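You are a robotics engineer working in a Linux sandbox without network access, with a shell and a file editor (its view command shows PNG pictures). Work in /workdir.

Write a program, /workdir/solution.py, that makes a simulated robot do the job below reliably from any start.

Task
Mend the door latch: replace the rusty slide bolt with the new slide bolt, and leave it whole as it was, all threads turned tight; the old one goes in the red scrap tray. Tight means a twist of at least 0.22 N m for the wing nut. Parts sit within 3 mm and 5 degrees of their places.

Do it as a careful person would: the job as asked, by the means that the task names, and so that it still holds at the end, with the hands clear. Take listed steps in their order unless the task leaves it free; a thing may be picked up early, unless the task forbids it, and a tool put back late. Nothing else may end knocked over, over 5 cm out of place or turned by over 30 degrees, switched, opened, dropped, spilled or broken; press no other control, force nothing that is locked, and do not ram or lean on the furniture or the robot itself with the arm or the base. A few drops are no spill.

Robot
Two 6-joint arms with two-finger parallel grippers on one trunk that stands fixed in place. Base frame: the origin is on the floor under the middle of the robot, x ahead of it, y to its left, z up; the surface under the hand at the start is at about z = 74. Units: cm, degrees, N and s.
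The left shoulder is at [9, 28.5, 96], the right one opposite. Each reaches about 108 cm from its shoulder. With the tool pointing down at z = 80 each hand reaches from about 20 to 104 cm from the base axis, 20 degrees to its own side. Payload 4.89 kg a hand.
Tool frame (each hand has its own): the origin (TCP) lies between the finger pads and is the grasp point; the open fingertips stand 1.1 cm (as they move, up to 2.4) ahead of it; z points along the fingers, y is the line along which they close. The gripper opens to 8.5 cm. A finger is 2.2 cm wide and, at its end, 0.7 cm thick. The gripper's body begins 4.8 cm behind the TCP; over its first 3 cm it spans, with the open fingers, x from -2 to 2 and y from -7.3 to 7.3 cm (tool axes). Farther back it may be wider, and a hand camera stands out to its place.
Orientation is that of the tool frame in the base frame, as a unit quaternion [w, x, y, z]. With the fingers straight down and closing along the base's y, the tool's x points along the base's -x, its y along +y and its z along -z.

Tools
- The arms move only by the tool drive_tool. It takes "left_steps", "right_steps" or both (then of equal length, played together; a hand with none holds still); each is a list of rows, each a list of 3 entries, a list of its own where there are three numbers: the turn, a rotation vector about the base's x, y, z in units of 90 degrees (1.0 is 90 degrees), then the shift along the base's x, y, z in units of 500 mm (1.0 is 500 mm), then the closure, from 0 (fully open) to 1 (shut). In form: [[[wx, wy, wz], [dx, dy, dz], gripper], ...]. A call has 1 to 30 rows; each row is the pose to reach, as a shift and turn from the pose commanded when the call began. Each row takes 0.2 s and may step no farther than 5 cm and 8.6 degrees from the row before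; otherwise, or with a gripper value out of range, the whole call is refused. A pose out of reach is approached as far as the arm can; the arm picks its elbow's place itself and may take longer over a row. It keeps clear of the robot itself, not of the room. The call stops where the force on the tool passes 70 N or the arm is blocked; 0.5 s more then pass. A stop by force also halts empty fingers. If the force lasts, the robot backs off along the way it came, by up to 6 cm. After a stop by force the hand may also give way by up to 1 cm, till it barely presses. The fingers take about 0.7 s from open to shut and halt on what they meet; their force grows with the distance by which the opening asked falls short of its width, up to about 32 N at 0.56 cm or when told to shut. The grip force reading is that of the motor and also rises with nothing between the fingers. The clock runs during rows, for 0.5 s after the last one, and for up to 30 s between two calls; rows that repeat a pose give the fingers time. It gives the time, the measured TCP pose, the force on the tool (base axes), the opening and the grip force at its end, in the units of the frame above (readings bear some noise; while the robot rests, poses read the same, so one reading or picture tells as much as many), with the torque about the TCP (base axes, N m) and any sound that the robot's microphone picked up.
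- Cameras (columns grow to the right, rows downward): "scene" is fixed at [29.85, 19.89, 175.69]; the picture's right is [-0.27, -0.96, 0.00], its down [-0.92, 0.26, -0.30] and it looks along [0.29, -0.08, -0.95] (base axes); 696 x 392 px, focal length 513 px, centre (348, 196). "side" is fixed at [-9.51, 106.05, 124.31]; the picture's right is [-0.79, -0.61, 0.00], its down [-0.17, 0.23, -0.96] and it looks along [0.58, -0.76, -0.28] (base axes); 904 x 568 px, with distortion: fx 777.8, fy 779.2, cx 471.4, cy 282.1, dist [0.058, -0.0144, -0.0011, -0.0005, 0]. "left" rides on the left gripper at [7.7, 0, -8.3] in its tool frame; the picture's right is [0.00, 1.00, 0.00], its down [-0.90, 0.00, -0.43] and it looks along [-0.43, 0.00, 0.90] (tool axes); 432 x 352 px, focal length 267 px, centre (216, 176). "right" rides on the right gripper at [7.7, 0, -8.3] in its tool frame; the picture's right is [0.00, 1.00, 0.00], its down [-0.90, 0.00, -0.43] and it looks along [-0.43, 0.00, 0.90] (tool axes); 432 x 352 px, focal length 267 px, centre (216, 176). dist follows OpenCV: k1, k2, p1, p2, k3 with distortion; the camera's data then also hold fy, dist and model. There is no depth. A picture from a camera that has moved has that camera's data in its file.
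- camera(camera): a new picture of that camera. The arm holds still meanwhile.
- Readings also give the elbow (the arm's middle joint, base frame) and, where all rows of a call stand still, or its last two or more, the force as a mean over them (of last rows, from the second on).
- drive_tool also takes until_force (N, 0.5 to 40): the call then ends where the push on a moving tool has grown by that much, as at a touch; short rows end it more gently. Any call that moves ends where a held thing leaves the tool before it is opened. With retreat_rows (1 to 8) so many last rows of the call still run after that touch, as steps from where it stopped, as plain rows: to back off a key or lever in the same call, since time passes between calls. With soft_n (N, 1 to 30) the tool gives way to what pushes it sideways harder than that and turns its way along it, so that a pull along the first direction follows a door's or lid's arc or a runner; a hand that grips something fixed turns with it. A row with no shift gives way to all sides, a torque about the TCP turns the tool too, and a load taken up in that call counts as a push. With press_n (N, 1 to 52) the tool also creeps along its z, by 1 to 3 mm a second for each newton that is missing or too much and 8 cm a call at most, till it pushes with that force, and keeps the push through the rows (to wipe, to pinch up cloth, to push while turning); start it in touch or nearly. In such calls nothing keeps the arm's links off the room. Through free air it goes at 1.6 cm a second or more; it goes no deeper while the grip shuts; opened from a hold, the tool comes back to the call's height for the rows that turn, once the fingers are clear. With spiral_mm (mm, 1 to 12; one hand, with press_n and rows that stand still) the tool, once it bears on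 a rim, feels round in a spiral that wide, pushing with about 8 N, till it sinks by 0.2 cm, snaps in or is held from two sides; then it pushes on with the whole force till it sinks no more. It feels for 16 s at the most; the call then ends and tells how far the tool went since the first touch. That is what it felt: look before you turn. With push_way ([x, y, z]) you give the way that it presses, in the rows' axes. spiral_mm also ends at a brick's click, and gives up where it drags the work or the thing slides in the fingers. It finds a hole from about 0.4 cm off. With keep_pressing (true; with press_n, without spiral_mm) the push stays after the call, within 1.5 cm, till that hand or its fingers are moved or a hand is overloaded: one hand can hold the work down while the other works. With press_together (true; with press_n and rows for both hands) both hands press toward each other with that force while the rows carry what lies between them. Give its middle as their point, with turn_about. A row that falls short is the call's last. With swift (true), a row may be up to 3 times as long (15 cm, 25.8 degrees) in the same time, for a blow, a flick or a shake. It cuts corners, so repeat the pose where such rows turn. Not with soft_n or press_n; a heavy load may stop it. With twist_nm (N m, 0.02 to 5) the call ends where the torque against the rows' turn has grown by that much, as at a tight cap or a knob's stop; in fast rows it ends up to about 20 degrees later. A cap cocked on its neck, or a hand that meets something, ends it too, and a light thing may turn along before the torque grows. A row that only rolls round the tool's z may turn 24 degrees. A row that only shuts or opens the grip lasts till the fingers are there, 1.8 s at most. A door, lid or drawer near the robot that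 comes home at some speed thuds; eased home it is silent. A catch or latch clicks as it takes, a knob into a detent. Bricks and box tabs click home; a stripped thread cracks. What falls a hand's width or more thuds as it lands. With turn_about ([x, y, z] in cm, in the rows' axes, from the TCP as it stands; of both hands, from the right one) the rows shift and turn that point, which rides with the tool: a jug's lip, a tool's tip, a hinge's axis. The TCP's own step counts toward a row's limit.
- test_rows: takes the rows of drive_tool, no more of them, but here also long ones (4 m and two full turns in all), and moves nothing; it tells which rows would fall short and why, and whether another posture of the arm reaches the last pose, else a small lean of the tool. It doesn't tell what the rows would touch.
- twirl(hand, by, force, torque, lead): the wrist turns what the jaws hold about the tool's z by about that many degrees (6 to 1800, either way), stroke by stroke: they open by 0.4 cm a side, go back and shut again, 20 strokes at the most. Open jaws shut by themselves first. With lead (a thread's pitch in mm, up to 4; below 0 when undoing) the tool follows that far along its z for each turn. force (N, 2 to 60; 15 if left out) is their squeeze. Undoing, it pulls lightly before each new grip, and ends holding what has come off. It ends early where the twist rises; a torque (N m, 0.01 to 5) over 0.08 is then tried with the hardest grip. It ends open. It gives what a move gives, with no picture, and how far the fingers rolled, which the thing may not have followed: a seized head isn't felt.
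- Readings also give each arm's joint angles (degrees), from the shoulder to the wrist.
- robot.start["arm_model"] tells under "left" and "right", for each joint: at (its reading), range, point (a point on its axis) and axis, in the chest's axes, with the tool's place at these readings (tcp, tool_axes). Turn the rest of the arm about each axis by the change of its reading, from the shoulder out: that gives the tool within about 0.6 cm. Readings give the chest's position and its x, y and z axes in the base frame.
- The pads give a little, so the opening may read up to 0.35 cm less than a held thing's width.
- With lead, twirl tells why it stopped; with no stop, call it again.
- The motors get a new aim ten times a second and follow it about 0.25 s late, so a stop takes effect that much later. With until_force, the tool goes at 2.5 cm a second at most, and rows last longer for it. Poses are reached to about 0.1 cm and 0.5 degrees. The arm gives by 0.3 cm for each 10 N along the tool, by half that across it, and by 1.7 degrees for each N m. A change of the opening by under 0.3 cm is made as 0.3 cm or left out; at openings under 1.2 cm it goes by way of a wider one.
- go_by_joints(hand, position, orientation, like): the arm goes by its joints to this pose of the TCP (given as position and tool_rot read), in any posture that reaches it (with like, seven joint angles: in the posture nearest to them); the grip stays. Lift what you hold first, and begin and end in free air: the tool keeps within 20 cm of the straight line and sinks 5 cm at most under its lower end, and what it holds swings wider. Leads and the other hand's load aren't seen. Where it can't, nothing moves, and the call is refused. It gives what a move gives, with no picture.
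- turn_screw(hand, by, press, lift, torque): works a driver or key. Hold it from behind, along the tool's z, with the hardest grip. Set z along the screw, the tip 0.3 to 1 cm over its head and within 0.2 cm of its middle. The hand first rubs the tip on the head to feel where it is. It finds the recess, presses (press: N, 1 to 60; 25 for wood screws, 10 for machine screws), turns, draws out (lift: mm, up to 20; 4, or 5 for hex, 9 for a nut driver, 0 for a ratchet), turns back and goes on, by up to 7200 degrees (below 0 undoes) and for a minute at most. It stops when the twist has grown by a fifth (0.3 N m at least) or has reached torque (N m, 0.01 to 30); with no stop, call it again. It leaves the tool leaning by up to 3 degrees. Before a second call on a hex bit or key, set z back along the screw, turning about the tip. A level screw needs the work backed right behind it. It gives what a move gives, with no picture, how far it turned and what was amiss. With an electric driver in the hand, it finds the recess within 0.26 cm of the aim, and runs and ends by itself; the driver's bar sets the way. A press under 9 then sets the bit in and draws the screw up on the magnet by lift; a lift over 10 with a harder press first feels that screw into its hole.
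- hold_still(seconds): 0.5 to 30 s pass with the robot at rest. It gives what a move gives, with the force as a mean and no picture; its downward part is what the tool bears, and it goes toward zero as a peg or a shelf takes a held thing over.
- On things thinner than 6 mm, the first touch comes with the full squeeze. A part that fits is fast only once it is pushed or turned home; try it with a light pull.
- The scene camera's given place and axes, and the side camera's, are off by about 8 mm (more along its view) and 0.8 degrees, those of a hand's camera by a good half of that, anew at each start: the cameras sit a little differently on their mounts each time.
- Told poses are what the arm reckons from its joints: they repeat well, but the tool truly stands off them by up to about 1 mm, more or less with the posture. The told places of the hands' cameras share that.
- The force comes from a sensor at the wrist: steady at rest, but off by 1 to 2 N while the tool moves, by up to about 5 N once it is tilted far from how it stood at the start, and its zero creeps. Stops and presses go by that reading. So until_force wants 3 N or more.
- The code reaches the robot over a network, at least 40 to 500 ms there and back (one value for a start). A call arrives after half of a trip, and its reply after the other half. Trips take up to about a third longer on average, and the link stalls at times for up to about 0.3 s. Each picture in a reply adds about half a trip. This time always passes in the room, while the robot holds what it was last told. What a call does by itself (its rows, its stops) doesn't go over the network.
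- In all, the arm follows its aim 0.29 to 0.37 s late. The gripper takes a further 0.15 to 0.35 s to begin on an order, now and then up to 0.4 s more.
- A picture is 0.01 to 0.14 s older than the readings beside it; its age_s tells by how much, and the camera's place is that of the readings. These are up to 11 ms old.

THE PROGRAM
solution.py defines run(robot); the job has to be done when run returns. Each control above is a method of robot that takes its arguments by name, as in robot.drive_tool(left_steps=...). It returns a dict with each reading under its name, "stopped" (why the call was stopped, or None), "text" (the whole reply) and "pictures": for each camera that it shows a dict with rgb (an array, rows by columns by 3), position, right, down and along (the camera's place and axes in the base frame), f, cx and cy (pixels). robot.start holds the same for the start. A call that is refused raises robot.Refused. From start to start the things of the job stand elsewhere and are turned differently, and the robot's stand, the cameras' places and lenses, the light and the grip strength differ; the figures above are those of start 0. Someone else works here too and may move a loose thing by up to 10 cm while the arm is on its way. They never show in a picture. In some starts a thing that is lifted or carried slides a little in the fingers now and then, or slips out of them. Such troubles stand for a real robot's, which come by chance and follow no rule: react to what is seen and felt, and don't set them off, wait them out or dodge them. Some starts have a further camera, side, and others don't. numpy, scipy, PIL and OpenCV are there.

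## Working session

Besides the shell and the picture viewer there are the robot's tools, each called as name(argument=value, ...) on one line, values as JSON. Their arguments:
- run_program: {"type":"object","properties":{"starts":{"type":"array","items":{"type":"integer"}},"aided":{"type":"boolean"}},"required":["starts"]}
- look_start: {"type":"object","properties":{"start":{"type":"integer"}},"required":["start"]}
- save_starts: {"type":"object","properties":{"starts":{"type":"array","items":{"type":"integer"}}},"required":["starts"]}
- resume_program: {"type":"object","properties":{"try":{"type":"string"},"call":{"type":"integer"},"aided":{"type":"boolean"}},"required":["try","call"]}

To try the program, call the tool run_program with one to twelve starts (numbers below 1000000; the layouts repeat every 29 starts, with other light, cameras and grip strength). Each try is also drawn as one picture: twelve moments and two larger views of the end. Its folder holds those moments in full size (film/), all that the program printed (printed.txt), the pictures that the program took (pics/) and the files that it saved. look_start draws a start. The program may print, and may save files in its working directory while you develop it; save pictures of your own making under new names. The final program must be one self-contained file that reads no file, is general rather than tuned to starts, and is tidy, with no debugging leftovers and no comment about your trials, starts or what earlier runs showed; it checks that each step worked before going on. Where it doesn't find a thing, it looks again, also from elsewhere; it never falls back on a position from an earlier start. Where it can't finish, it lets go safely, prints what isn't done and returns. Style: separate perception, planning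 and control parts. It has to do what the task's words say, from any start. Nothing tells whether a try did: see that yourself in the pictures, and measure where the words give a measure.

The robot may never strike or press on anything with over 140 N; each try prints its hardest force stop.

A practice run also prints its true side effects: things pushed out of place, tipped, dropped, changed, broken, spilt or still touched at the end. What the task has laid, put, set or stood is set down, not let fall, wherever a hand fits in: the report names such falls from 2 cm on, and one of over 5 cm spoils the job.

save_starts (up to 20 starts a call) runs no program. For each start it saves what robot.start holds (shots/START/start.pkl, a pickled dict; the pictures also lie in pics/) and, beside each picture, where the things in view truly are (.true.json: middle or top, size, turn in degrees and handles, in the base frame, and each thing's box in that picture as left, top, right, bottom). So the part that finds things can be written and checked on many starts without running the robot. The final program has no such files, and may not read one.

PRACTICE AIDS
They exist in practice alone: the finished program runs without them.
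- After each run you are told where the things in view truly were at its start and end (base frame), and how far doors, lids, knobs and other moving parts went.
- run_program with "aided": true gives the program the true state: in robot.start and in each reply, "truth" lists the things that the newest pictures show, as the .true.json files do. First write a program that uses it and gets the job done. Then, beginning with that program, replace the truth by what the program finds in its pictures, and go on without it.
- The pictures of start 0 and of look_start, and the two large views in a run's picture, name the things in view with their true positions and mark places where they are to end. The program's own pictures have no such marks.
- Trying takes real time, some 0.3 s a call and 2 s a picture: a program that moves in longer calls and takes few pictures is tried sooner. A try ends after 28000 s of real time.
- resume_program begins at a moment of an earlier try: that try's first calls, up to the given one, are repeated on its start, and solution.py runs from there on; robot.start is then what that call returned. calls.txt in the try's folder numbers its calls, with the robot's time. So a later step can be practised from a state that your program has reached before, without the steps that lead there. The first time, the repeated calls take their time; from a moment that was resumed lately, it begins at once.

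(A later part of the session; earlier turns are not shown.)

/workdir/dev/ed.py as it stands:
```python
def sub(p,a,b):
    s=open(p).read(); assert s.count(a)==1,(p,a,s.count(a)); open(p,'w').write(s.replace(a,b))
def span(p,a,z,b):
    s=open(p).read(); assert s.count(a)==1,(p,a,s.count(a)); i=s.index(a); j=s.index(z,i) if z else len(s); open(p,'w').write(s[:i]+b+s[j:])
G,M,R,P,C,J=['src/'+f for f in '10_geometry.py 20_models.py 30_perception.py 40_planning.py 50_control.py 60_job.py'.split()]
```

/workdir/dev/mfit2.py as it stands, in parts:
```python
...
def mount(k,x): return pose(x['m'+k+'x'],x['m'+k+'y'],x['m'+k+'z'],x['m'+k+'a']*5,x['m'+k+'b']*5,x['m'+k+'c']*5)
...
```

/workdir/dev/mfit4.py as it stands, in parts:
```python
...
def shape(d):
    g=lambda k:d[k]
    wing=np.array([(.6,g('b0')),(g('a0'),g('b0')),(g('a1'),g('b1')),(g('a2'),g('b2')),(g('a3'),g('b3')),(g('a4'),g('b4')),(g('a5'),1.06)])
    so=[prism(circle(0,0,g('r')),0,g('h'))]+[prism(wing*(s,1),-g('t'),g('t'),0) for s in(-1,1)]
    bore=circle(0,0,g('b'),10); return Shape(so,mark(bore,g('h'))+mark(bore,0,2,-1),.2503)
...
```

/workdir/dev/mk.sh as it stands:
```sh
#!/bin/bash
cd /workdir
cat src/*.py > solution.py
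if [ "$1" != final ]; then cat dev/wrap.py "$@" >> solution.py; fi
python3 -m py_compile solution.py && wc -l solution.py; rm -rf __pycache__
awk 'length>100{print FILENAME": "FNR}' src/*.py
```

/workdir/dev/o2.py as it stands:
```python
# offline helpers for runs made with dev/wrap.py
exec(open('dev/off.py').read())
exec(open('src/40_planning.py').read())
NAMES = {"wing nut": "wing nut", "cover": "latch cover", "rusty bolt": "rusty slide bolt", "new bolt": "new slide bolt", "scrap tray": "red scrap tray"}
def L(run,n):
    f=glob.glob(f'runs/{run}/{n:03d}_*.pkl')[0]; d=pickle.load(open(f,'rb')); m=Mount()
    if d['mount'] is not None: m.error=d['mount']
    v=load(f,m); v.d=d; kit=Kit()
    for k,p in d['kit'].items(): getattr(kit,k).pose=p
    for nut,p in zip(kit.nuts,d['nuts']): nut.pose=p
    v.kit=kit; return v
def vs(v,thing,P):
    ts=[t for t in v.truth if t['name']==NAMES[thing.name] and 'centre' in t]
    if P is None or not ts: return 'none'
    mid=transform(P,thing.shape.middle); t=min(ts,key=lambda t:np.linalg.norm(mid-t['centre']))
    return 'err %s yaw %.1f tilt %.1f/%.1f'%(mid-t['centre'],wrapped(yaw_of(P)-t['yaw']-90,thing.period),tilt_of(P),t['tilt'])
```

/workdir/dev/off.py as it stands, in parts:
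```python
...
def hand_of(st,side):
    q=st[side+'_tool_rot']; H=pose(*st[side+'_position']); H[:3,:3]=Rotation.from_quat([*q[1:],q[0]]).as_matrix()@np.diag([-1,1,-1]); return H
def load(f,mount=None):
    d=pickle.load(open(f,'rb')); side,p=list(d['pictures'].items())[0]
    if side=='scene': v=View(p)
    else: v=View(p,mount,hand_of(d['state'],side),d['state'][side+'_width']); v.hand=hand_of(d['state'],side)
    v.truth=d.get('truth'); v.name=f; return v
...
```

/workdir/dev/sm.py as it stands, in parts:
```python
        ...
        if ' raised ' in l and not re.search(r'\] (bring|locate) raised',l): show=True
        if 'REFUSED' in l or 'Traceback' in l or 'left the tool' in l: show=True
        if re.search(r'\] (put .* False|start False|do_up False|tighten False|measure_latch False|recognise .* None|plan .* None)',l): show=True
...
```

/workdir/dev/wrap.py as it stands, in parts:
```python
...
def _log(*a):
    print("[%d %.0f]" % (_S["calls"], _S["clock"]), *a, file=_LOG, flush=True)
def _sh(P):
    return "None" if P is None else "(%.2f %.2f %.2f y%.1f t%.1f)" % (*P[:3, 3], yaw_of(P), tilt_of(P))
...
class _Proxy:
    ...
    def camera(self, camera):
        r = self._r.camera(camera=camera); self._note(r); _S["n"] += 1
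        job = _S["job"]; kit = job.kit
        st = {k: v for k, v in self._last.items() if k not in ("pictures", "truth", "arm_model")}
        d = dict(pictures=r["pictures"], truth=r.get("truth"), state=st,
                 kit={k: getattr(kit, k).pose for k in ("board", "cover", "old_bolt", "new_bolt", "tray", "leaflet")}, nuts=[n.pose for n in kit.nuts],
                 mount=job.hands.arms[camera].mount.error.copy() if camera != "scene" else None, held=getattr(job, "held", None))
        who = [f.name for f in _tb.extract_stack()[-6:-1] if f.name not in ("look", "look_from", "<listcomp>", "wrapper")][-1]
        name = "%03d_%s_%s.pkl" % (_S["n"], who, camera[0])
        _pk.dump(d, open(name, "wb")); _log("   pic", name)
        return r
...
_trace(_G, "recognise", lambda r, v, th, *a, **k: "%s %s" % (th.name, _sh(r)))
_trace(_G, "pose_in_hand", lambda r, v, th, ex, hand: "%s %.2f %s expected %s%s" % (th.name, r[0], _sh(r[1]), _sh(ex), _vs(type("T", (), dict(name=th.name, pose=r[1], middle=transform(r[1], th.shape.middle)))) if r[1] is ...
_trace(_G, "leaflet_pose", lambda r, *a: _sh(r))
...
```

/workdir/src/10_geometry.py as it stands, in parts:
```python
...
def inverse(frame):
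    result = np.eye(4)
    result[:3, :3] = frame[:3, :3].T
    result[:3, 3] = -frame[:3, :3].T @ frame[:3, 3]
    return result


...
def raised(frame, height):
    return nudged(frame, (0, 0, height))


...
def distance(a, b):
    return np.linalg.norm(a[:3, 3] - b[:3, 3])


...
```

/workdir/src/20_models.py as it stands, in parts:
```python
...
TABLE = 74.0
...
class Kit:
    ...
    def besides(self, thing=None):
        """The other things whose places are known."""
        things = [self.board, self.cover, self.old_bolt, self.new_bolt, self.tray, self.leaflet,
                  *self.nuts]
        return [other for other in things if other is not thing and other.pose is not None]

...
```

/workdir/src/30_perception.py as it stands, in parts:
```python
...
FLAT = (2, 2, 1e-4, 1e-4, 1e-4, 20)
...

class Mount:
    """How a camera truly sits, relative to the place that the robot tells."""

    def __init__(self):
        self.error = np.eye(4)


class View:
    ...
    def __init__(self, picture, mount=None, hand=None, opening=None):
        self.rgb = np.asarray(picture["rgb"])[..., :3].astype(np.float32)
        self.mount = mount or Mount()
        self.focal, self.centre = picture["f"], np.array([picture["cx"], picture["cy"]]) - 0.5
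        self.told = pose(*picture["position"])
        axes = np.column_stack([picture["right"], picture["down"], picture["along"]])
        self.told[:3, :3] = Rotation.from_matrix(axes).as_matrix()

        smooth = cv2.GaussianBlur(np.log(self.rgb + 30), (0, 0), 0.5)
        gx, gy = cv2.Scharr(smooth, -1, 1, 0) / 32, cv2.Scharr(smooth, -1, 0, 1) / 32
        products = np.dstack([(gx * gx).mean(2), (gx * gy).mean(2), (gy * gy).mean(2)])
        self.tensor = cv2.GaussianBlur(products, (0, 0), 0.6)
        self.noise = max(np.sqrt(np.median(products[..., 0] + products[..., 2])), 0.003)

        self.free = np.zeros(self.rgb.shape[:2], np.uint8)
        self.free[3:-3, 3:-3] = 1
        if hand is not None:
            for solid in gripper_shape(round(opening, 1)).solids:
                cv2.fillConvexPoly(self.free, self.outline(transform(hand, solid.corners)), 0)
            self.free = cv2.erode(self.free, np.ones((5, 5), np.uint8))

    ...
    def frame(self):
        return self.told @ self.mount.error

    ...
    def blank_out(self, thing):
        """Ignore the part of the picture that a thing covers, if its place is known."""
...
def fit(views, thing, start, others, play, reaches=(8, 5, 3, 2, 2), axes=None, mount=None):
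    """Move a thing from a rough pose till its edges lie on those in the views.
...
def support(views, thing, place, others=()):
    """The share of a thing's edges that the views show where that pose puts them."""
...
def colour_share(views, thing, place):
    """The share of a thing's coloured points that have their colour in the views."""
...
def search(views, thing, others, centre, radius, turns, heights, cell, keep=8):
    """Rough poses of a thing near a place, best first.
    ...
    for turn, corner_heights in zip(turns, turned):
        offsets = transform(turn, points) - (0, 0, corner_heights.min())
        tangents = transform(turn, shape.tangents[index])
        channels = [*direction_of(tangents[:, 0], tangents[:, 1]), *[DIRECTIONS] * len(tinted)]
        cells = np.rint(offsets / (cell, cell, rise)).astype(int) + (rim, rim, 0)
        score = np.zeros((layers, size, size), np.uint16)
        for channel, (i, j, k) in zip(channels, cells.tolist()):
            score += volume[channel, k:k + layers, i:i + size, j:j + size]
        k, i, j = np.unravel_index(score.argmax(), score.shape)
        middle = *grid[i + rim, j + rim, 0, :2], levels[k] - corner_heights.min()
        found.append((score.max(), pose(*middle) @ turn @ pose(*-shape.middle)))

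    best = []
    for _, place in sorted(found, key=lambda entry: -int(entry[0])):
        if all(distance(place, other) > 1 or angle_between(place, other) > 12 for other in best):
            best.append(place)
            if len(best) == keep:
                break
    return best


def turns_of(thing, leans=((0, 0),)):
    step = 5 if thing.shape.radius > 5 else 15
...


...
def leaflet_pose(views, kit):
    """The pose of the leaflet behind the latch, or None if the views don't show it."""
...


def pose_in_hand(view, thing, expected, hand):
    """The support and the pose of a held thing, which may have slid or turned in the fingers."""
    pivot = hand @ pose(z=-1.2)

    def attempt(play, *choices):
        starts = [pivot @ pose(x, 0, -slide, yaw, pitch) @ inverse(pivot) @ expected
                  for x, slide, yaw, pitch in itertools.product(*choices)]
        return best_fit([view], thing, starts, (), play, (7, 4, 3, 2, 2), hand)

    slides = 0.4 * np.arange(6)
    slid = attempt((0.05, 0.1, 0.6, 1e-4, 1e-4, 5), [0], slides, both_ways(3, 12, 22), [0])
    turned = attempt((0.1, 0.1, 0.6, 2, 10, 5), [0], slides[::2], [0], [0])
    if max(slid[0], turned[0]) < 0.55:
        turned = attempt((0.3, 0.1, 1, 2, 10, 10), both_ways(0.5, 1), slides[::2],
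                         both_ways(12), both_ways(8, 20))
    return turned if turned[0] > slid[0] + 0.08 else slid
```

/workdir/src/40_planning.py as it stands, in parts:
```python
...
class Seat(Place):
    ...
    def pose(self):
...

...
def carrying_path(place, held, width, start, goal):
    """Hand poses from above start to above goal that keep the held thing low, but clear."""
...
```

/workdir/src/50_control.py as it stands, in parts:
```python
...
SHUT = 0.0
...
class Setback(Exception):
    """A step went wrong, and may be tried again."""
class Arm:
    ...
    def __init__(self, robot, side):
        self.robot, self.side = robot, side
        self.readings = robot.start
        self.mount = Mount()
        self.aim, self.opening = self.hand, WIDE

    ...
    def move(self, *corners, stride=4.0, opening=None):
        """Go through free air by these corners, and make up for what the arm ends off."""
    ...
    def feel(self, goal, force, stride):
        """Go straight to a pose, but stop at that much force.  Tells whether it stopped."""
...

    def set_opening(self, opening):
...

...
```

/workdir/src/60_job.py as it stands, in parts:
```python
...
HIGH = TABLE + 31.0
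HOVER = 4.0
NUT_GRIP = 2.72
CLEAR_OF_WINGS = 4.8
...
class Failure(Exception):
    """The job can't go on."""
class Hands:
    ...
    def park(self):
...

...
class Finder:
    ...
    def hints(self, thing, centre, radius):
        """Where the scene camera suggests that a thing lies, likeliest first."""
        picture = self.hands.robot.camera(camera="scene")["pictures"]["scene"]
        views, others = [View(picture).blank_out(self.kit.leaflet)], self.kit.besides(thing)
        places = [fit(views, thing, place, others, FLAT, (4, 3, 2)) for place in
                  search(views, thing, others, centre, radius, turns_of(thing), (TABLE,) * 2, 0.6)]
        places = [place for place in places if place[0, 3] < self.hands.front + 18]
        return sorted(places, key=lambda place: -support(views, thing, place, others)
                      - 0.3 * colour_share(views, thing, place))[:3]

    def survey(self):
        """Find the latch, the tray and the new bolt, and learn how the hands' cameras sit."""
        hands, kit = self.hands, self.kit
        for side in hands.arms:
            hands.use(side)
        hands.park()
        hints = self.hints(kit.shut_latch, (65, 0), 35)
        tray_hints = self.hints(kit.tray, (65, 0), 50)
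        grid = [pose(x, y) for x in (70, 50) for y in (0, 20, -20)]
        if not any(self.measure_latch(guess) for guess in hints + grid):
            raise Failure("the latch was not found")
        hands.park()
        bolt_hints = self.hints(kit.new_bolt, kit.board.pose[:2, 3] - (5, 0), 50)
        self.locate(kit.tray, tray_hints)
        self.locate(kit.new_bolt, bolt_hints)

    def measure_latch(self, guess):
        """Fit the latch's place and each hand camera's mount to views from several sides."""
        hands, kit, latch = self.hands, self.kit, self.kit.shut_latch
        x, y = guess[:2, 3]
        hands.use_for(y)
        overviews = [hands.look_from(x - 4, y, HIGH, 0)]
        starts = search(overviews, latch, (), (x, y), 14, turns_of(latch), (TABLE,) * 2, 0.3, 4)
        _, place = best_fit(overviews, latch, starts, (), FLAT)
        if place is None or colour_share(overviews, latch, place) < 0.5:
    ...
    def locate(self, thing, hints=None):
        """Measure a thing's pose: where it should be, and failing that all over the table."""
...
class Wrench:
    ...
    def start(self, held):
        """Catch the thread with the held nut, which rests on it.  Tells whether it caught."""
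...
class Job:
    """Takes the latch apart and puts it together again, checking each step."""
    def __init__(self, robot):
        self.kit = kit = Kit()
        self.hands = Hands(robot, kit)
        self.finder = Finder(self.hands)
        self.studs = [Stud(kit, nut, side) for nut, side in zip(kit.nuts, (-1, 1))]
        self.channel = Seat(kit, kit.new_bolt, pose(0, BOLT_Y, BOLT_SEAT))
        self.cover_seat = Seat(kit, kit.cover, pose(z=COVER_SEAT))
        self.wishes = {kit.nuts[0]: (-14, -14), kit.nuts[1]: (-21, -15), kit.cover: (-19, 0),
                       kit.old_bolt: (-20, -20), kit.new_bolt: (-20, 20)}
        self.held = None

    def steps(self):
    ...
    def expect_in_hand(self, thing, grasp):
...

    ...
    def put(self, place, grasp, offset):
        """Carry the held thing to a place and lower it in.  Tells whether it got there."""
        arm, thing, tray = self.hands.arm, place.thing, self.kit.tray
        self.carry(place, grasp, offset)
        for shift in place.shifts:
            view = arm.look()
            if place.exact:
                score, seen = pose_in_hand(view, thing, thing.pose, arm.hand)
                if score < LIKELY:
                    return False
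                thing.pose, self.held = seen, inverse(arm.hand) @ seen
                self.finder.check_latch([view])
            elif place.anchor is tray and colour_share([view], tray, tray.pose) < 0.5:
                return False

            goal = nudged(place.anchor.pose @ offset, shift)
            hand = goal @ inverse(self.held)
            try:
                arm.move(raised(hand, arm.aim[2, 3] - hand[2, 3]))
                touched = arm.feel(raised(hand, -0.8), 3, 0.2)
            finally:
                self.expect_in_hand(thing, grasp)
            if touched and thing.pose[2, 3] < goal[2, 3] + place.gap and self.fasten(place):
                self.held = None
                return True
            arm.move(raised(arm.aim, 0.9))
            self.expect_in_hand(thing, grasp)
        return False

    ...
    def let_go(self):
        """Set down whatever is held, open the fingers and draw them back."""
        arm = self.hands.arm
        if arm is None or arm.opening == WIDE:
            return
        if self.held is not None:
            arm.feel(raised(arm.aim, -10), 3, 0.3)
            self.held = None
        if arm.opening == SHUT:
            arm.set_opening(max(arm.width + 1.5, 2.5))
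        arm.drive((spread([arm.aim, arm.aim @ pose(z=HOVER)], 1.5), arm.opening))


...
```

```bash
cd /workdir; cat > /tmp/e4.py <<'EOF'
exec(open('dev/ed.py').read())
span(R,'class Mount:','        smooth = cv2.GaussianBlur(np.log','''def camera_pose(picture):
    frame = pose(*picture["position"])
    axes = np.column_stack([picture["right"], picture["down"], picture["along"]])
    frame[:3, :3] = Rotation.from_matrix(axes).as_matrix()
    return frame


class Mount:
    """How a camera sits on its hand: as the robot tells it, and how far it is off that."""

    def __init__(self, told):
        self.told, self.error = told, np.eye(4)


class View:
    """One picture, with the camera's place and the picture's edges and colours."""

    def __init__(self, picture, mount=None, hand=np.eye(4), opening=None):
        self.rgb = np.asarray(picture["rgb"])[..., :3].astype(np.float32)
        self.mount, self.hand = mount or Mount(camera_pose(picture)), hand
        self.focal, self.centre = picture["f"], np.array([picture["cx"], picture["cy"]]) - 0.5

''')
sub(R,'        if hand is not None:\n','        if opening is not None:\n')
sub(R,'return self.told @ self.mount.error','return self.hand @ self.mount.told @ self.mount.error')
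sub(R,'''        k, i, j = np.unravel_index(score.argmax(), score.shape)
        middle = *grid[i + rim, j + rim, 0, :2], levels[k] - corner_heights.min()
        found.append((score.max(), pose(*middle) @ turn @ pose(*-shape.middle)))
''','''        for _ in range(2):
            k, i, j = np.unravel_index(score.argmax(), score.shape)
            middle = *grid[i + rim, j + rim, 0, :2], levels[k] - corner_heights.min()
            found.append((int(score[k, i, j]), pose(*middle) @ turn @ pose(*-shape.middle)))
            score[:, max(i - rim, 0):i + rim, max(j - rim, 0):j + rim] = 0
''')
sub(R,'key=lambda entry: -int(entry[0])','key=lambda entry: -entry[0]')
sub(R,'def pose_in_hand(view, thing, expected, hand):','def pose_in_hand(view, thing, expected):')
sub(R,'pivot = hand @ pose(z=-1.2)','pivot = view.hand @ pose(z=-1.2)')
sub(R,'(7, 4, 3, 2, 2), hand)','(7, 4, 3, 2, 2), view.hand)')
sub(J,'pose_in_hand(view, thing, thing.pose, arm.hand)','pose_in_hand(view, thing, thing.pose)')
sub(C,'''        self.mount = Mount()
''','''        self.mount = Mount(inverse(self.hand) @ camera_pose(robot.start["pictures"][side]))
''')
span(J,'        picture = self.hands.robot.camera(camera="scene")','    def survey(self):','''        self.hands.park()
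        picture = self.hands.robot.camera(camera="scene")["pictures"]["scene"]
        views = [View(picture).blank_out(self.kit.leaflet).blank_out(self.kit.tray)]
        others = self.kit.besides(thing)
        starts = search(views, thing, others, centre, radius, turns_of(thing), (TABLE,) * 2, 0.6, 20)
        places = [fit(views, thing, start, others, FLAT, (4, 3, 2)) for start in starts
                  if NEAR_EDGE < start[0, 3] < self.hands.front + 18]
        return sorted(places, key=lambda place: -support(views, thing, place, others)
                      - 0.3 * colour_share(views, thing, place))[:3]

''')
span(J,'        hands.park()\n        hints = ','    def measure_latch','''        hints = self.hints(kit.shut_latch, (65, 0), 35)
        grid = [pose(x, y) for x in (70, 50) for y in (0, 20, -20)]
        if not any(self.measure_latch(guess) for guess in hints + grid):
            raise Failure("the latch was not found")
        for thing in (kit.tray, kit.new_bolt):
            self.locate(thing, self.hints(thing, kit.board.pose[:2, 3] - (5, 0), 50))

''')
sub(J,'HOVER = 4.0\n','NEAR_EDGE = 28.0\nHOVER = 4.0\n')
sub('dev/wrap.py','lambda r, v, th, ex, hand:','lambda r, v, th, ex:')
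sub('dev/wrap.py','''mount=job.hands.arms[camera].mount.error.copy() if camera != "scene" else None,''','''mount=job.hands.arms[camera].mount.error.copy() if camera != "scene" else None, told=job.hands.arms[camera].mount.told if camera != "scene" else None, reply={k: v for k, v in r.items() if k not in ("pictures", "truth")},''')
sub('dev/off.py','''    else: v=View(p,mount,hand_of(d['state'],side),d['state'][side+'_width']); v.hand=hand_of(d['state'],side)''','''    else:
        H=hand_of(d['state'],side); m=Mount(d['told'] if 'told' in d else inverse(H)@camera_pose(p))
        if d.get('mount') is not None: m.error=d['mount']
        v=View(p,mount or m,H,d['state'][side+'_width'])''')
sub('dev/o2.py','''; m=Mount()
    if d['mount'] is not None: m.error=d['mount']
    v=load(f,m);''','''
    v=load(f);''')
EOF
python3 /tmp/e4.py; dev/mk.sh
cat > /tmp/t1.py <<'EOF'
exec(open('dev/o2.py').read())
import os
from multiprocessing import Pool
def one(run):
    s=L(run,14); k=s.kit
    if k.leaflet.pose is None: k.leaflet.pose=leaflet_pose([L(run,n) for n in (3,4)],k)
    out=[]
    for th in (k.tray,k.new_bolt):
        s=L(run,14); views=[s.blank_out(k.leaflet).blank_out(k.tray)]; others=k.besides(th)
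        st=search(views,th,others,k.board.pose[:2,3]-(5,0),50,turns_of(th),(TABLE,)*2,0.6,20)
        places=[fit(views,th,p,others,FLAT,(4,3,2)) for p in st if 28<p[0,3]<k.board.pose[0,3]+24]
        sc=sorted([(support(views,th,p,others)+.3*colour_share(views,th,p),p) for p in places],key=lambda e:-e[0])
        bad=[a for a,p in sc if distance(p,sc[0][1])>6]
        out.append(('%.2f'%sc[0][0],vs(s,th,sc[0][1])[:32],'next %.2f'%(bad[0] if bad else 0)))
        k.tray.pose=L(run,22).kit.tray.pose
    return run,out
runs=[os.path.basename(d) for d in sorted(glob.glob('runs/01[235]_start*'))]
with Pool(2) as p:
    for r in p.map(one,runs): print(*r)
EOF
python3 /tmp/t1.py
```

```text
1714 solution.py
src/60_job.py: 84
012_start0 [('0.95', 'none', 'next 0.51'), ('1.06', 'err [-1.37 -0.88 -0.  ] yaw -0.6', 'next 0.60')]
012_start10 [('0.91', 'none', 'next 0.51'), ('0.92', 'err [ 0.87 -0.75 -0.  ] yaw 0.8 ', 'next 0.00')]
012_start5 [('0.97', 'none', 'next 0.49'), ('0.94', 'err [-0.52 -1.42  0.  ] yaw -1.0', 'next 0.49')]
013_start100 [('0.97', 'none', 'next 0.48'), ('0.83', 'err [-0.93 -0.13 -0.  ] yaw -0.4', 'next 0.00')]
013_start102 [('0.93', 'none', 'next 0.45'), ('0.85', 'err [ 1.85 -0.39 -0.  ] yaw -0.3', 'next 0.55')]
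013_start103 [('0.96', 'none', 'next 0.50'), ('0.88', 'err [ 2.79  0.68 -0.  ] yaw 0.5 ', 'next 0.00')]
013_start106 [('0.97', 'none', 'next 0.61'), ('0.99', 'err [ 0.54  0.37 -0.  ] yaw 0.9 ', 'next 0.00')]
013_start108 [('0.92', 'none', 'next 0.45'), ('1.02', 'err [-0.4  -0.19  0.  ] yaw 0.4 ', 'next 0.62')]
013_start109 [('0.85', 'err [ 0.64 -1.7   0.  ] yaw -0.6', 'next 0.51'), ('1.01', 'err [ 0.12 -1.19 -0.  ] yaw 0.3 ', 'next 0.49')]
013_start111 [('0.90', 'none', 'next 0.46'), ('0.83', 'err [0.44 1.25 0.  ] yaw -0.2 ti', 'next 0.00')]
013_start113 [('0.95', 'none', 'next 0.62'), ('1.06', 'err [-1.31 -0.91  0.  ] yaw -0.3', 'next 0.63')]
013_start115 [('1.01', 'err [ 1.54 -0.96  0.  ] yaw 0.7 ', 'next 0.49'), ('0.95', 'err [ 0.78 -1.36 -0.  ] yaw 0.7 ', 'next 0.00')]
013_start118 [('0.99', 'none', 'next 0.52'), ('0.92', 'err [-1.04 -0.92 -0.  ] yaw 0.5 ', 'next 0.70')]
013_start120 [('0.93', 'none', 'next 0.48'), ('0.87', 'err [-0.48  1.28  0.  ] yaw -0.1', 'next 0.73')]
013_start123 [('0.97', 'none', 'next 0.44'), ('0.88', 'err [ 0.13  1.99 -0.  ] yaw -0.5', 'next 0.69')]
015_start10 [('0.92', 'none', 'next 0.51'), ('0.93', 'err [ 0.84 -0.75 -0.  ] yaw 0.9 ', 'next 0.00')]
015_start100 [('0.97', 'none', 'next 0.46'), ('0.83', 'err [-0.91 -0.13 -0.  ] yaw -0.4', 'next 0.00')]
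015_start102 [('0.93', 'none', 'next 0.48'), ('0.86', 'err [ 1.84 -0.39 -0.  ] yaw -0.3', 'next 0.56')]
015_start103 [('0.97', 'none', 'next 0.50'), ('0.89', 'err [ 2.81  0.68 -0.  ] yaw 0.4 ', 'next 0.00')]
015_start111 [('0.90', 'none', 'next 0.46'), ('0.84', 'err [0.44 1.25 0.  ] yaw -0.2 ti', 'next 0.00')]
015_start118 [('1.00', 'none', 'next 0.52'), ('0.92', 'err [-1.04 -0.92 -0.  ] yaw 0.4 ', 'next 0.70')]
015_start123 [('0.97', 'none', 'next 0.45'), ('0.88', 'err [ 0.14  1.99 -0.  ] yaw -0.5', 'next 0.69')]
015_start201 [('0.94', 'none', 'next 0.50'), ('1.07', 'err [ 1.78 -0.09  0.  ] yaw 0.5 ', 'next 0.00')]
015_start202 [('0.96', 'err [-0.29 -1.45  0.  ] yaw -1.1', 'next 0.40'), ('0.76', 'err [ 0.35 -0.72  0.  ] yaw -1.4', 'next 0.00')]
015_start204 [('0.91', 'none', 'next 0.46'), ('0.95', 'err [ 1.55  0.8  -0.  ] yaw -0.1', 'next 0.73')]
015_start205 [('0.90', 'none', 'next 0.44'), ('0.78', 'err [ 0.53  0.99 -0.  ] yaw 0.4 ', 'next 0.00')]
015_start207 [('0.90', 'none', 'next 0.43'), ('0.84', 'err [-1.26 -0.84 -0.  ] yaw -0.2', 'next 0.00')]
```

```bash
cd /workdir; cat > /tmp/e5.py <<'EOF'
exec(open('dev/ed.py').read())
sub(J,'''        starts = search(views, thing, others, centre, radius, turns_of(thing), (TABLE,) * 2, 0.6, 20)
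''','''        turns = turns_of(thing)
        starts = search(views, thing, others, centre, radius, turns, (TABLE,) * 2, 0.6, keep=20)
''')
sub(J,'''            self.held = None
            raise Setback("it slipped out of the fingers")''','''            raise Setback("it slipped in the fingers")''')
sub(J,'''        if self.held is not None:
            arm.feel(raised(arm.aim, -10), 3, 0.3)
            self.held = None
''','''        if self.held is not None and arm.width > 0.2:
            arm.feel(raised(arm.aim, -10), 3, 0.3)
        self.held = None
''')
EOF
python3 /tmp/e5.py
cat > dev/inject.py <<'EOF'


# ---- practice only: let the held thing go once in each transfer, to exercise the recovery ----
_INJ = dict(rng=None, done=set(), names=globals().get("_ONLY"))
_carry = Job.carry
def _dropping_carry(self, place, grasp, offset):
    arm, thing = self.hands.arm, place.thing
    if _INJ["rng"] is None: _INJ["rng"] = np.random.default_rng(int(abs(self.hands.robot.start["left_position"][0]) * 1000))
    rng, key = _INJ["rng"], (id(thing), _INJ["goal"])
    if key in _INJ["done"] or (_INJ["names"] and thing.name not in _INJ["names"]): return _carry(self, place, grasp, offset)
    _INJ["done"].add(key)
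    goal = place.anchor.pose @ offset @ inverse(self.held)
    path = carrying_path(place, self.held, grasp.width, arm.aim, goal)
    k = int(rng.integers(1, len(path) + 1))
    arm.feel(path[0], 14, 0.5); arm.move(*path[:k])
    arm.feel(raised(arm.aim, -(0.7 if thing.name == "wing nut" else 1.8)), 3, 0.4)
    _log("INJECT", thing.name, k, len(path), _sh(arm.hand @ self.held))
    arm.set_opening(min(grasp.width + 3, 8)); arm.move(raised(arm.aim, 3)); arm.set_opening(SHUT)
    self.expect_in_hand(thing, grasp)
Job.carry = _dropping_carry
_bring = Job.bring
def _noting_bring(self, place):
    _INJ["goal"] = type(place).__name__
    return _bring(self, place)
Job.bring = _noting_bring
EOF
dev/mk.sh dev/inject.py; sed -i "s/if 'REFUSED' in l or/if 'INJECT' in l or 'REFUSED' in l or/" dev/sm.py
```

```text
1739 solution.py
```

run_program(starts=[300,301,302,303,304,305,306,307,308,309,310,311], aided=true)

```text
start 300: the program ran to its end; ended at 934 s after 607 calls; force stops 0; side effects: none; picture: runs/016_start300/film.png
truly, at the start (base frame, cm): new slide bolt middle [72.9, 17.5, 76.0], turned -8.0 degrees; latch cover middle [69.5, -5.0, 78.7], turned -90.0 degrees; wing nut middle [65.1, -5.0, 78.8], turned -90.0 degrees; wing nut middle [73.9, -5.0, 78.8], turned -90.0 degrees; rusty slide bolt middle [69.5, -4.2, 78.6], turned -90.0 degrees; red scrap tray top [70.5, -32.5, 74.4], turned -90.0 degrees; red scrap tray middle [70.5, -32.5, 75.5], turned -90.0 degrees
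truly, at the end (base frame, cm): new slide bolt middle [69.5, -4.3, 78.6], turned -90.0 degrees; latch cover middle [69.5, -5.0, 78.8], turned -90.0 degrees; wing nut middle [55.5, -19.3, 75.1], turned -89.0 degrees; wing nut middle [53.7, -17.1, 75.1], turned 118.0 degrees; rusty slide bolt middle [70.3, -32.4, 76.4], turned 0.0 degrees; red scrap tray top [70.5, -32.5, 74.4], turned -90.0 degrees
wing nut: it slipped in the fingers
wing nut: it slipped in the fingers
wing nut: it slipped in the fingers
cover: it slipped in the fingers
rusty bolt: it slipped in the fingers
new bolt: it slipped in the fingers
cover: it slipped in the fingers
wing nut: there is no way to grip it
wing nut: there is no way to grip it
wing nut: there is no way to grip it
wing nut: there is no way to grip it
wing nut: there is no way to grip it
wing nut: there is no way to grip it
wing nut: there is no way to grip it
Stopped: the wing nut did not get to its place.  Not done: tightening the wing nuts; checking the latch.
calls 607 clock 933.6 pics 126

start 301: the program ran to its end; ended at 315 s after 176 calls; force stops 0; side effects: none; picture: runs/016_start301/film.png
truly, at the start (base frame, cm): new slide bolt middle [67.6, 31.0, 76.0], turned 39.0 degrees; latch cover middle [79.5, 10.0, 78.7], turned -90.0 degrees; wing nut middle [75.1, 10.0, 78.8], turned -90.0 degrees; wing nut middle [83.9, 10.0, 78.8], turned -90.0 degrees; rusty slide bolt middle [79.5, 10.8, 78.6], turned -90.0 degrees; red scrap tray top [80.5, -17.5, 74.4], turned -90.0 degrees; red scrap tray middle [80.5, -17.5, 75.5], turned -90.0 degrees
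truly, at the end (base frame, cm): new slide bolt middle [67.6, 31.0, 76.0], turned 39.0 degrees; latch cover middle [79.5, 10.0, 78.8], turned -90.0 degrees; wing nut middle [69.5, 1.8, 75.1], turned 96.0 degrees; wing nut middle [83.9, 10.0, 78.8], turned -90.0 degrees; rusty slide bolt middle [79.5, 10.8, 78.6], turned -90.0 degrees; red scrap tray top [80.5, -17.5, 74.4], turned -90.0 degrees
wing nut: it slipped in the fingers
wing nut: there is no way to grip it
wing nut: there is no way to grip it
wing nut: there is no way to grip it
wing nut: there is no way to grip it
wing nut: there is no way to grip it
wing nut: there is no way to grip it
Stopped: the wing nut did not get to its place.  Not done: taking off the wing nuts; taking off the cover; putting the rusty bolt in the tray; fitting the new bolt and the cover; tightening the wing nuts; checking the latch.
calls 176 clock 314.8 pics 37

start 302: the program ran to its end; ended at 458 s after 284 calls; force stops 0; side effects: none; picture: runs/016_start302/film.png
truly, at the start (base frame, cm): new slide bolt middle [47.7, 21.7, 76.0], turned -151.0 degrees; latch cover middle [64.5, 0.0, 78.7], turned -90.0 degrees; wing nut middle [60.1, 0.0, 78.8], turned -90.0 degrees; wing nut middle [68.9, 0.0, 78.8], turned -90.0 degrees; rusty slide bolt middle [64.5, 0.8, 78.6], turned -90.0 degrees; red scrap tray top [65.5, -27.5, 74.4], turned -90.0 degrees; red scrap tray middle [65.5, -27.5, 75.5], turned -90.0 degrees; leaflet middle [90.2, -6.4, 87.3], turned -89.0 degrees
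truly, at the end (base frame, cm): new slide bolt middle [47.7, 21.7, 76.0], turned -151.0 degrees; latch cover middle [64.5, 0.0, 78.8], turned -90.0 degrees; wing nut middle [53.1, -14.5, 74.8], turned -115.0 degrees; wing nut middle [68.9, 0.0, 78.8], turned -90.0 degrees; rusty slide bolt middle [64.5, 0.8, 78.6], turned -90.0 degrees; red scrap tray top [65.5, -27.5, 74.4], turned -90.0 degrees; red scrap tray middle [65.5, -27.5, 75.5], turned -90.0 degrees
wing nut: it slipped in the fingers
Stopped: the wing nut was not found.  Not done: taking off the wing nuts; taking off the cover; putting the rusty bolt in the tray; fitting the new bolt and the cover; tightening the wing nuts; checking the latch.
calls 284 clock 457.9 pics 69

start 303: the program ran to its end; ended at 308 s after 168 calls; force stops 0; side effects: none; picture: runs/016_start303/film.png
truly, at the start (base frame, cm): new slide bolt middle [62.2, 26.6, 76.0], turned 144.0 degrees; latch cover middle [69.5, -5.0, 78.7], turned -90.0 degrees; wing nut middle [65.1, -5.0, 78.8], turned -90.0 degrees; wing nut middle [73.9, -5.0, 78.8], turned -90.0 degrees; rusty slide bolt middle [69.5, -4.2, 78.6], turned -90.0 degrees; red scrap tray top [70.5, -32.5, 74.4], turned -90.0 degrees; red scrap tray middle [70.5, -32.5, 75.5], turned -90.0 degrees; leaflet middle [92.0, 6.2, 87.3], turned -81.0 degrees
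truly, at the end (base frame, cm): new slide bolt middle [62.2, 26.6, 76.0], turned 144.0 degrees; latch cover middle [69.5, -5.0, 78.8], turned -90.0 degrees; wing nut middle [64.4, -6.2, 78.8], turned 97.0 degrees; wing nut middle [73.9, -5.0, 78.8], turned -90.0 degrees; rusty slide bolt middle [69.5, -4.2, 78.6], turned -90.0 degrees; red scrap tray top [70.5, -32.5, 74.4], turned -90.0 degrees
wing nut: it slipped in the fingers
wing nut: there is no way to grip it
wing nut: there is no way to grip it
wing nut: there is no way to grip it
wing nut: there is no way to grip it
wing nut: there is no way to grip it
wing nut: there is no way to grip it
Stopped: the wing nut did not get to its place.  Not done: taking off the wing nuts; taking off the cover; putting the rusty bolt in the tray; fitting the new bolt and the cover; tightening the wing nuts; checking the latch.
calls 168 clock 308.1 pics 39

start 304: the program ran to its end; ended at 989 s after 621 calls; force stops 0; side effects: none; picture: runs/016_start304/film.png
truly, at the start (base frame, cm): new slide bolt middle [66.8, 34.0, 76.0], turned -119.0 degrees; latch cover middle [64.5, -5.0, 78.7], turned -90.0 degrees; wing nut middle [60.1, -5.0, 78.8], turned -90.0 degrees; wing nut middle [68.9, -5.0, 78.8], turned -90.0 degrees; rusty slide bolt middle [64.5, -4.2, 78.6], turned -90.0 degrees; red scrap tray top [65.5, -32.5, 74.4], turned -90.0 degrees; red scrap tray middle [65.5, -32.5, 75.5], turned -90.0 degrees; leaflet middle [89.4, -1.9, 87.3], turned -88.0 degrees
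truly, at the end (base frame, cm): new slide bolt middle [64.5, -4.3, 78.6], turned -90.0 degrees; latch cover middle [64.5, -5.0, 78.8], turned -90.0 degrees; wing nut middle [52.7, -8.0, 75.1], turned 91.0 degrees; wing nut middle [43.5, -20.0, 75.1], turned 91.0 degrees; rusty slide bolt middle [62.8, -28.7, 76.4], turned -176.0 degrees; red scrap tray top [65.3, -32.1, 74.4], turned -90.0 degrees; red scrap tray middle [65.3, -32.1, 75.5], turned -90.0 degrees
wing nut: it slipped in the fingers
wing nut: it slipped in the fingers
cover: it slipped in the fingers
rusty bolt: it slipped in the fingers
new bolt: stopped in row 16 (left hand): the held thing left the tool; the commanded pose is now the measured one
new bolt: it is no longer where it was
cover: it slipped in the fingers
wing nut: the fingers met something on their way down
wing nut: the fingers met something on their way down
wing nut: the fingers met something on their way down
wing nut: the fingers met something on their way down
wing nut: the fingers met something on their way down
wing nut: the fingers met something on their way down
wing nut: the fingers met something on their way down
Stopped: the wing nut did not get to its place.  Not done: tightening the wing nuts; checking the latch.
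calls 621 clock 988.6 pics 125

start 305: the program ran to its end; ended at 289 s after 199 calls; force stops 0; side effects: none; picture: runs/016_start305/film.png
truly, at the start (base frame, cm): new slide bolt middle [46.8, 9.2, 76.0], turned -40.0 degrees; latch cover middle [74.5, -10.0, 78.7], turned -90.0 degrees; wing nut middle [70.1, -10.0, 78.8], turned -90.0 degrees; wing nut middle [78.9, -10.0, 78.8], turned -90.0 degrees; rusty slide bolt middle [74.5, -9.2, 78.6], turned -90.0 degrees; red scrap tray top [75.5, -37.5, 74.4], turned -90.0 degrees; red scrap tray middle [75.5, -37.5, 75.5], turned -90.0 degrees
truly, at the end (base frame, cm): new slide bolt middle [46.8, 9.2, 76.0], turned -40.0 degrees; latch cover middle [74.5, -10.0, 78.8], turned -90.0 degrees; wing nut middle [62.4, -13.0, 74.8], turned -88.0 degrees; wing nut middle [78.9, -10.0, 78.8], turned -90.0 degrees; rusty slide bolt middle [74.5, -9.2, 78.6], turned -90.0 degrees; red scrap tray top [75.5, -37.5, 74.4], turned -90.0 degrees
wing nut: it slipped in the fingers
wing nut: there is no way to grip it
wing nut: there is no way to grip it
wing nut: the fingers missed it
wing nut: there is no way to grip it
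wing nut: the fingers missed it
wing nut: there is no way to grip it
Stopped: the wing nut did not get to its place.  Not done: taking off the wing nuts; taking off the cover; putting the rusty bolt in the tray; fitting the new bolt and the cover; tightening the wing nuts; checking the latch.
calls 199 clock 288.5 pics 41

start 306: the program ran to its end; ended at 317 s after 170 calls; force stops 0; side effects: none; picture: runs/016_start306/film.png
truly, at the start (base frame, cm): new slide bolt middle [69.7, 28.2, 76.0], turned 94.0 degrees; latch cover middle [79.5, 0.0, 78.7], turned -90.0 degrees; wing nut middle [75.1, 0.0, 78.8], turned -90.0 degrees; wing nut middle [83.9, 0.0, 78.8], turned -90.0 degrees; rusty slide bolt middle [79.5, 0.8, 78.6], turned -90.0 degrees; red scrap tray top [80.5, -27.5, 74.4], turned -90.0 degrees; red scrap tray middle [80.5, -27.5, 75.5], turned -90.0 degrees
truly, at the end (base frame, cm): new slide bolt middle [69.7, 28.2, 76.0], turned 94.0 degrees; latch cover middle [79.5, 0.0, 78.8], turned -90.0 degrees; wing nut middle [71.9, -4.8, 77.9], turned 107.0 degrees; wing nut middle [83.9, 0.0, 78.8], turned -90.0 degrees; rusty slide bolt middle [79.5, 0.8, 78.6], turned -90.0 degrees; red scrap tray top [80.5, -27.5, 74.4], turned -90.0 degrees
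wing nut: it slipped in the fingers
wing nut: there is no way to grip it
wing nut: there is no way to grip it
wing nut: there is no way to grip it
wing nut: there is no way to grip it
wing nut: there is no way to grip it
wing nut: there is no way to grip it
Stopped: the wing nut did not get to its place.  Not done: taking off the wing nuts; taking off the cover; putting the rusty bolt in the tray; fitting the new bolt and the cover; tightening the wing nuts; checking the latch.
calls 170 clock 316.9 pics 39

start 307: the program ran to its end; ended at 384 s after 226 calls; force stops 0; side effects: none; picture: runs/016_start307/film.png
truly, at the start (base frame, cm): new slide bolt middle [52.6, 33.3, 76.0], turned -110.0 degrees; latch cover middle [69.5, -5.0, 78.7], turned -90.0 degrees; wing nut middle [65.1, -5.0, 78.8], turned -90.0 degrees; wing nut middle [73.9, -5.0, 78.8], turned -90.0 degrees; rusty slide bolt middle [69.5, -4.2, 78.6], turned -90.0 degrees; red scrap tray top [70.5, -32.5, 74.4], turned -90.0 degrees; red scrap tray middle [70.5, -32.5, 75.5], turned -90.0 degrees
truly, at the end (base frame, cm): new slide bolt middle [52.6, 33.3, 76.0], turned -110.0 degrees; latch cover middle [69.5, -5.0, 78.8], turned -90.0 degrees; wing nut middle [55.5, -19.1, 75.1], turned 98.0 degrees; wing nut middle [72.7, -5.8, 78.8], turned 101.0 degrees; rusty slide bolt middle [69.5, -4.2, 78.6], turned -90.0 degrees; red scrap tray top [70.5, -32.5, 74.4], turned -90.0 degrees
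wing nut: it slipped in the fingers
wing nut: it slipped in the fingers
wing nut: there is no way to grip it
wing nut: there is no way to grip it
wing nut: there is no way to grip it
wing nut: there is no way to grip it
wing nut: there is no way to grip it
wing nut: there is no way to grip it
Stopped: the wing nut did not get to its place.  Not done: taking off the wing nuts; taking off the cover; putting the rusty bolt in the tray; fitting the new bolt and the cover; tightening the wing nuts; checking the latch.
calls 226 clock 384.4 pics 44

start 308: the program ran to its end; ended at 437 s after 253 calls; force stops 0; side effects: none; picture: runs/016_start308/film.png
truly, at the start (base frame, cm): new slide bolt middle [60.7, 35.3, 76.0], turned -175.0 degrees; latch cover middle [64.5, 5.0, 78.7], turned -90.0 degrees; wing nut middle [60.1, 5.0, 78.8], turned -90.0 degrees; wing nut middle [68.9, 5.0, 78.8], turned -90.0 degrees; rusty slide bolt middle [64.5, 5.8, 78.6], turned -90.0 degrees; red scrap tray top [65.5, -22.5, 74.4], turned -90.0 degrees; red scrap tray middle [65.5, -22.5, 75.5], turned -90.0 degrees
truly, at the end (base frame, cm): new slide bolt middle [60.7, 35.3, 76.0], turned -175.0 degrees; latch cover middle [64.5, 5.0, 78.8], turned -90.0 degrees; wing nut middle [50.6, -9.0, 75.1], turned 96.0 degrees; wing nut middle [66.4, 3.4, 78.8], turned 99.0 degrees; rusty slide bolt middle [64.5, 5.8, 78.6], turned -90.0 degrees; red scrap tray top [65.5, -22.5, 74.4], turned -90.0 degrees
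wing nut: it slipped in the fingers
wing nut: it slipped in the fingers
wing nut: there is no way to grip it
wing nut: there is no way to grip it
wing nut: there is no way to grip it
wing nut: there is no way to grip it
wing nut: there is no way to grip it
wing nut: there is no way to grip it
Stopped: the wing nut did not get to its place.  Not done: taking off the wing nuts; taking off the cover; putting the rusty bolt in the tray; fitting the new bolt and the cover; tightening the wing nuts; checking the latch.
calls 253 clock 436.4 pics 48

start 309: the program ran to its end; ended at 300 s after 184 calls; force stops 0; side effects: none; picture: runs/016_start309/film.png
truly, at the start (base frame, cm): new slide bolt middle [90.7, 35.3, 76.0], turned -41.0 degrees; latch cover middle [74.5, 5.0, 78.7], turned -90.0 degrees; wing nut middle [70.1, 5.0, 78.8], turned -90.0 degrees; wing nut middle [78.9, 5.0, 78.8], turned -90.0 degrees; rusty slide bolt middle [74.5, 5.8, 78.6], turned -90.0 degrees; red scrap tray top [75.5, -22.5, 74.4], turned -90.0 degrees; red scrap tray middle [75.5, -22.5, 75.5], turned -90.0 degrees
truly, at the end (base frame, cm): new slide bolt middle [90.7, 35.3, 76.0], turned -41.0 degrees; latch cover middle [74.5, 5.0, 78.8], turned -90.0 degrees; wing nut middle [63.7, -3.0, 75.1], turned 173.0 degrees; wing nut middle [78.9, 5.0, 78.8], turned -90.0 degrees; rusty slide bolt middle [74.5, 5.8, 78.6], turned -90.0 degrees; red scrap tray top [75.5, -22.5, 74.4], turned -90.0 degrees
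wing nut: it slipped in the fingers
wing nut: there is no way to grip it
wing nut: there is no way to grip it
wing nut: there is no way to grip it
wing nut: there is no way to grip it
wing nut: there is no way to grip it
wing nut: there is no way to grip it
Stopped: the wing nut did not get to its place.  Not done: taking off the wing nuts; taking off the cover; putting the rusty bolt in the tray; fitting the new bolt and the cover; tightening the wing nuts; checking the latch.
calls 184 clock 299.6 pics 45

start 310: the program ran to its end; ended at 307 s after 174 calls; force stops 0; side effects: none; picture: runs/016_start310/film.png
truly, at the start (base frame, cm): new slide bolt middle [53.4, 28.0, 76.0], turned 31.0 degrees; latch cover middle [64.5, 5.0, 78.7], turned -90.0 degrees; wing nut middle [60.1, 5.0, 78.8], turned -90.0 degrees; wing nut middle [68.9, 5.0, 78.8], turned -90.0 degrees; rusty slide bolt middle [64.5, 5.8, 78.6], turned -90.0 degrees; red scrap tray top [65.5, -22.5, 74.4], turned -90.0 degrees; red scrap tray middle [65.5, -22.5, 75.5], turned -90.0 degrees; leaflet middle [90.6, 15.6, 87.3], turned -92.0 degrees
truly, at the end (base frame, cm): new slide bolt middle [53.4, 28.0, 76.0], turned 31.0 degrees; latch cover middle [64.5, 5.0, 78.8], turned -90.0 degrees; wing nut middle [53.7, -4.3, 75.1], turned 97.0 degrees; wing nut middle [68.9, 5.0, 78.8], turned -90.0 degrees; rusty slide bolt middle [64.5, 5.8, 78.6], turned -90.0 degrees; red scrap tray top [65.5, -22.5, 74.4], turned -90.0 degrees
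wing nut: it slipped in the fingers
wing nut: there is no way to grip it
wing nut: there is no way to grip it
wing nut: there is no way to grip it
wing nut: there is no way to grip it
wing nut: there is no way to grip it
wing nut: there is no way to grip it
Stopped: the wing nut did not get to its place.  Not done: taking off the wing nuts; taking off the cover; putting the rusty bolt in the tray; fitting the new bolt and the cover; tightening the wing nuts; checking the latch.
calls 174 clock 306.9 pics 37

start 311: the program ran to its end; ended at 814 s after 548 calls; force stops 0; side effects: none; picture: runs/016_start311/film.png
truly, at the start (base frame, cm): new slide bolt middle [37.0, 25.8, 76.0], turned -24.0 degrees; latch cover middle [64.5, 10.0, 78.7], turned -90.0 degrees; wing nut middle [60.1, 10.0, 78.8], turned -90.0 degrees; wing nut middle [68.9, 10.0, 78.8], turned -90.0 degrees; rusty slide bolt middle [64.5, 10.8, 78.6], turned -90.0 degrees; red scrap tray top [65.5, -17.5, 74.4], turned -90.0 degrees; leaflet middle [87.0, 15.6, 87.3], turned -80.0 degrees; red scrap tray middle [65.5, -17.5, 75.5], turned -90.0 degrees
truly, at the end (base frame, cm): new slide bolt middle [64.6, 10.7, 78.6], turned -90.0 degrees; latch cover middle [64.5, 10.0, 78.8], turned -90.0 degrees; wing nut middle [52.6, 5.4, 74.7], turned -87.0 degrees; wing nut middle [52.4, 0.4, 75.1], turned 101.0 degrees; rusty slide bolt middle [65.7, -17.3, 76.4], turned 0.0 degrees; red scrap tray top [65.5, -17.5, 74.4], turned -90.0 degrees
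wing nut: it slipped in the fingers
wing nut: it slipped in the fingers
cover: it slipped in the fingers
rusty bolt: it slipped in the fingers
new bolt: it slipped in the fingers
cover: it slipped in the fingers
wing nut: it slipped in the fingers
wing nut: there is no way to grip it
wing nut: there is no way to grip it
wing nut: there is no way to grip it
wing nut: there is no way to grip it
wing nut: there is no way to grip it
wing nut: there is no way to grip it
Stopped: the wing nut did not get to its place.  Not done: tightening the wing nuts; checking the latch.
calls 548 clock 813.6 pics 113
```

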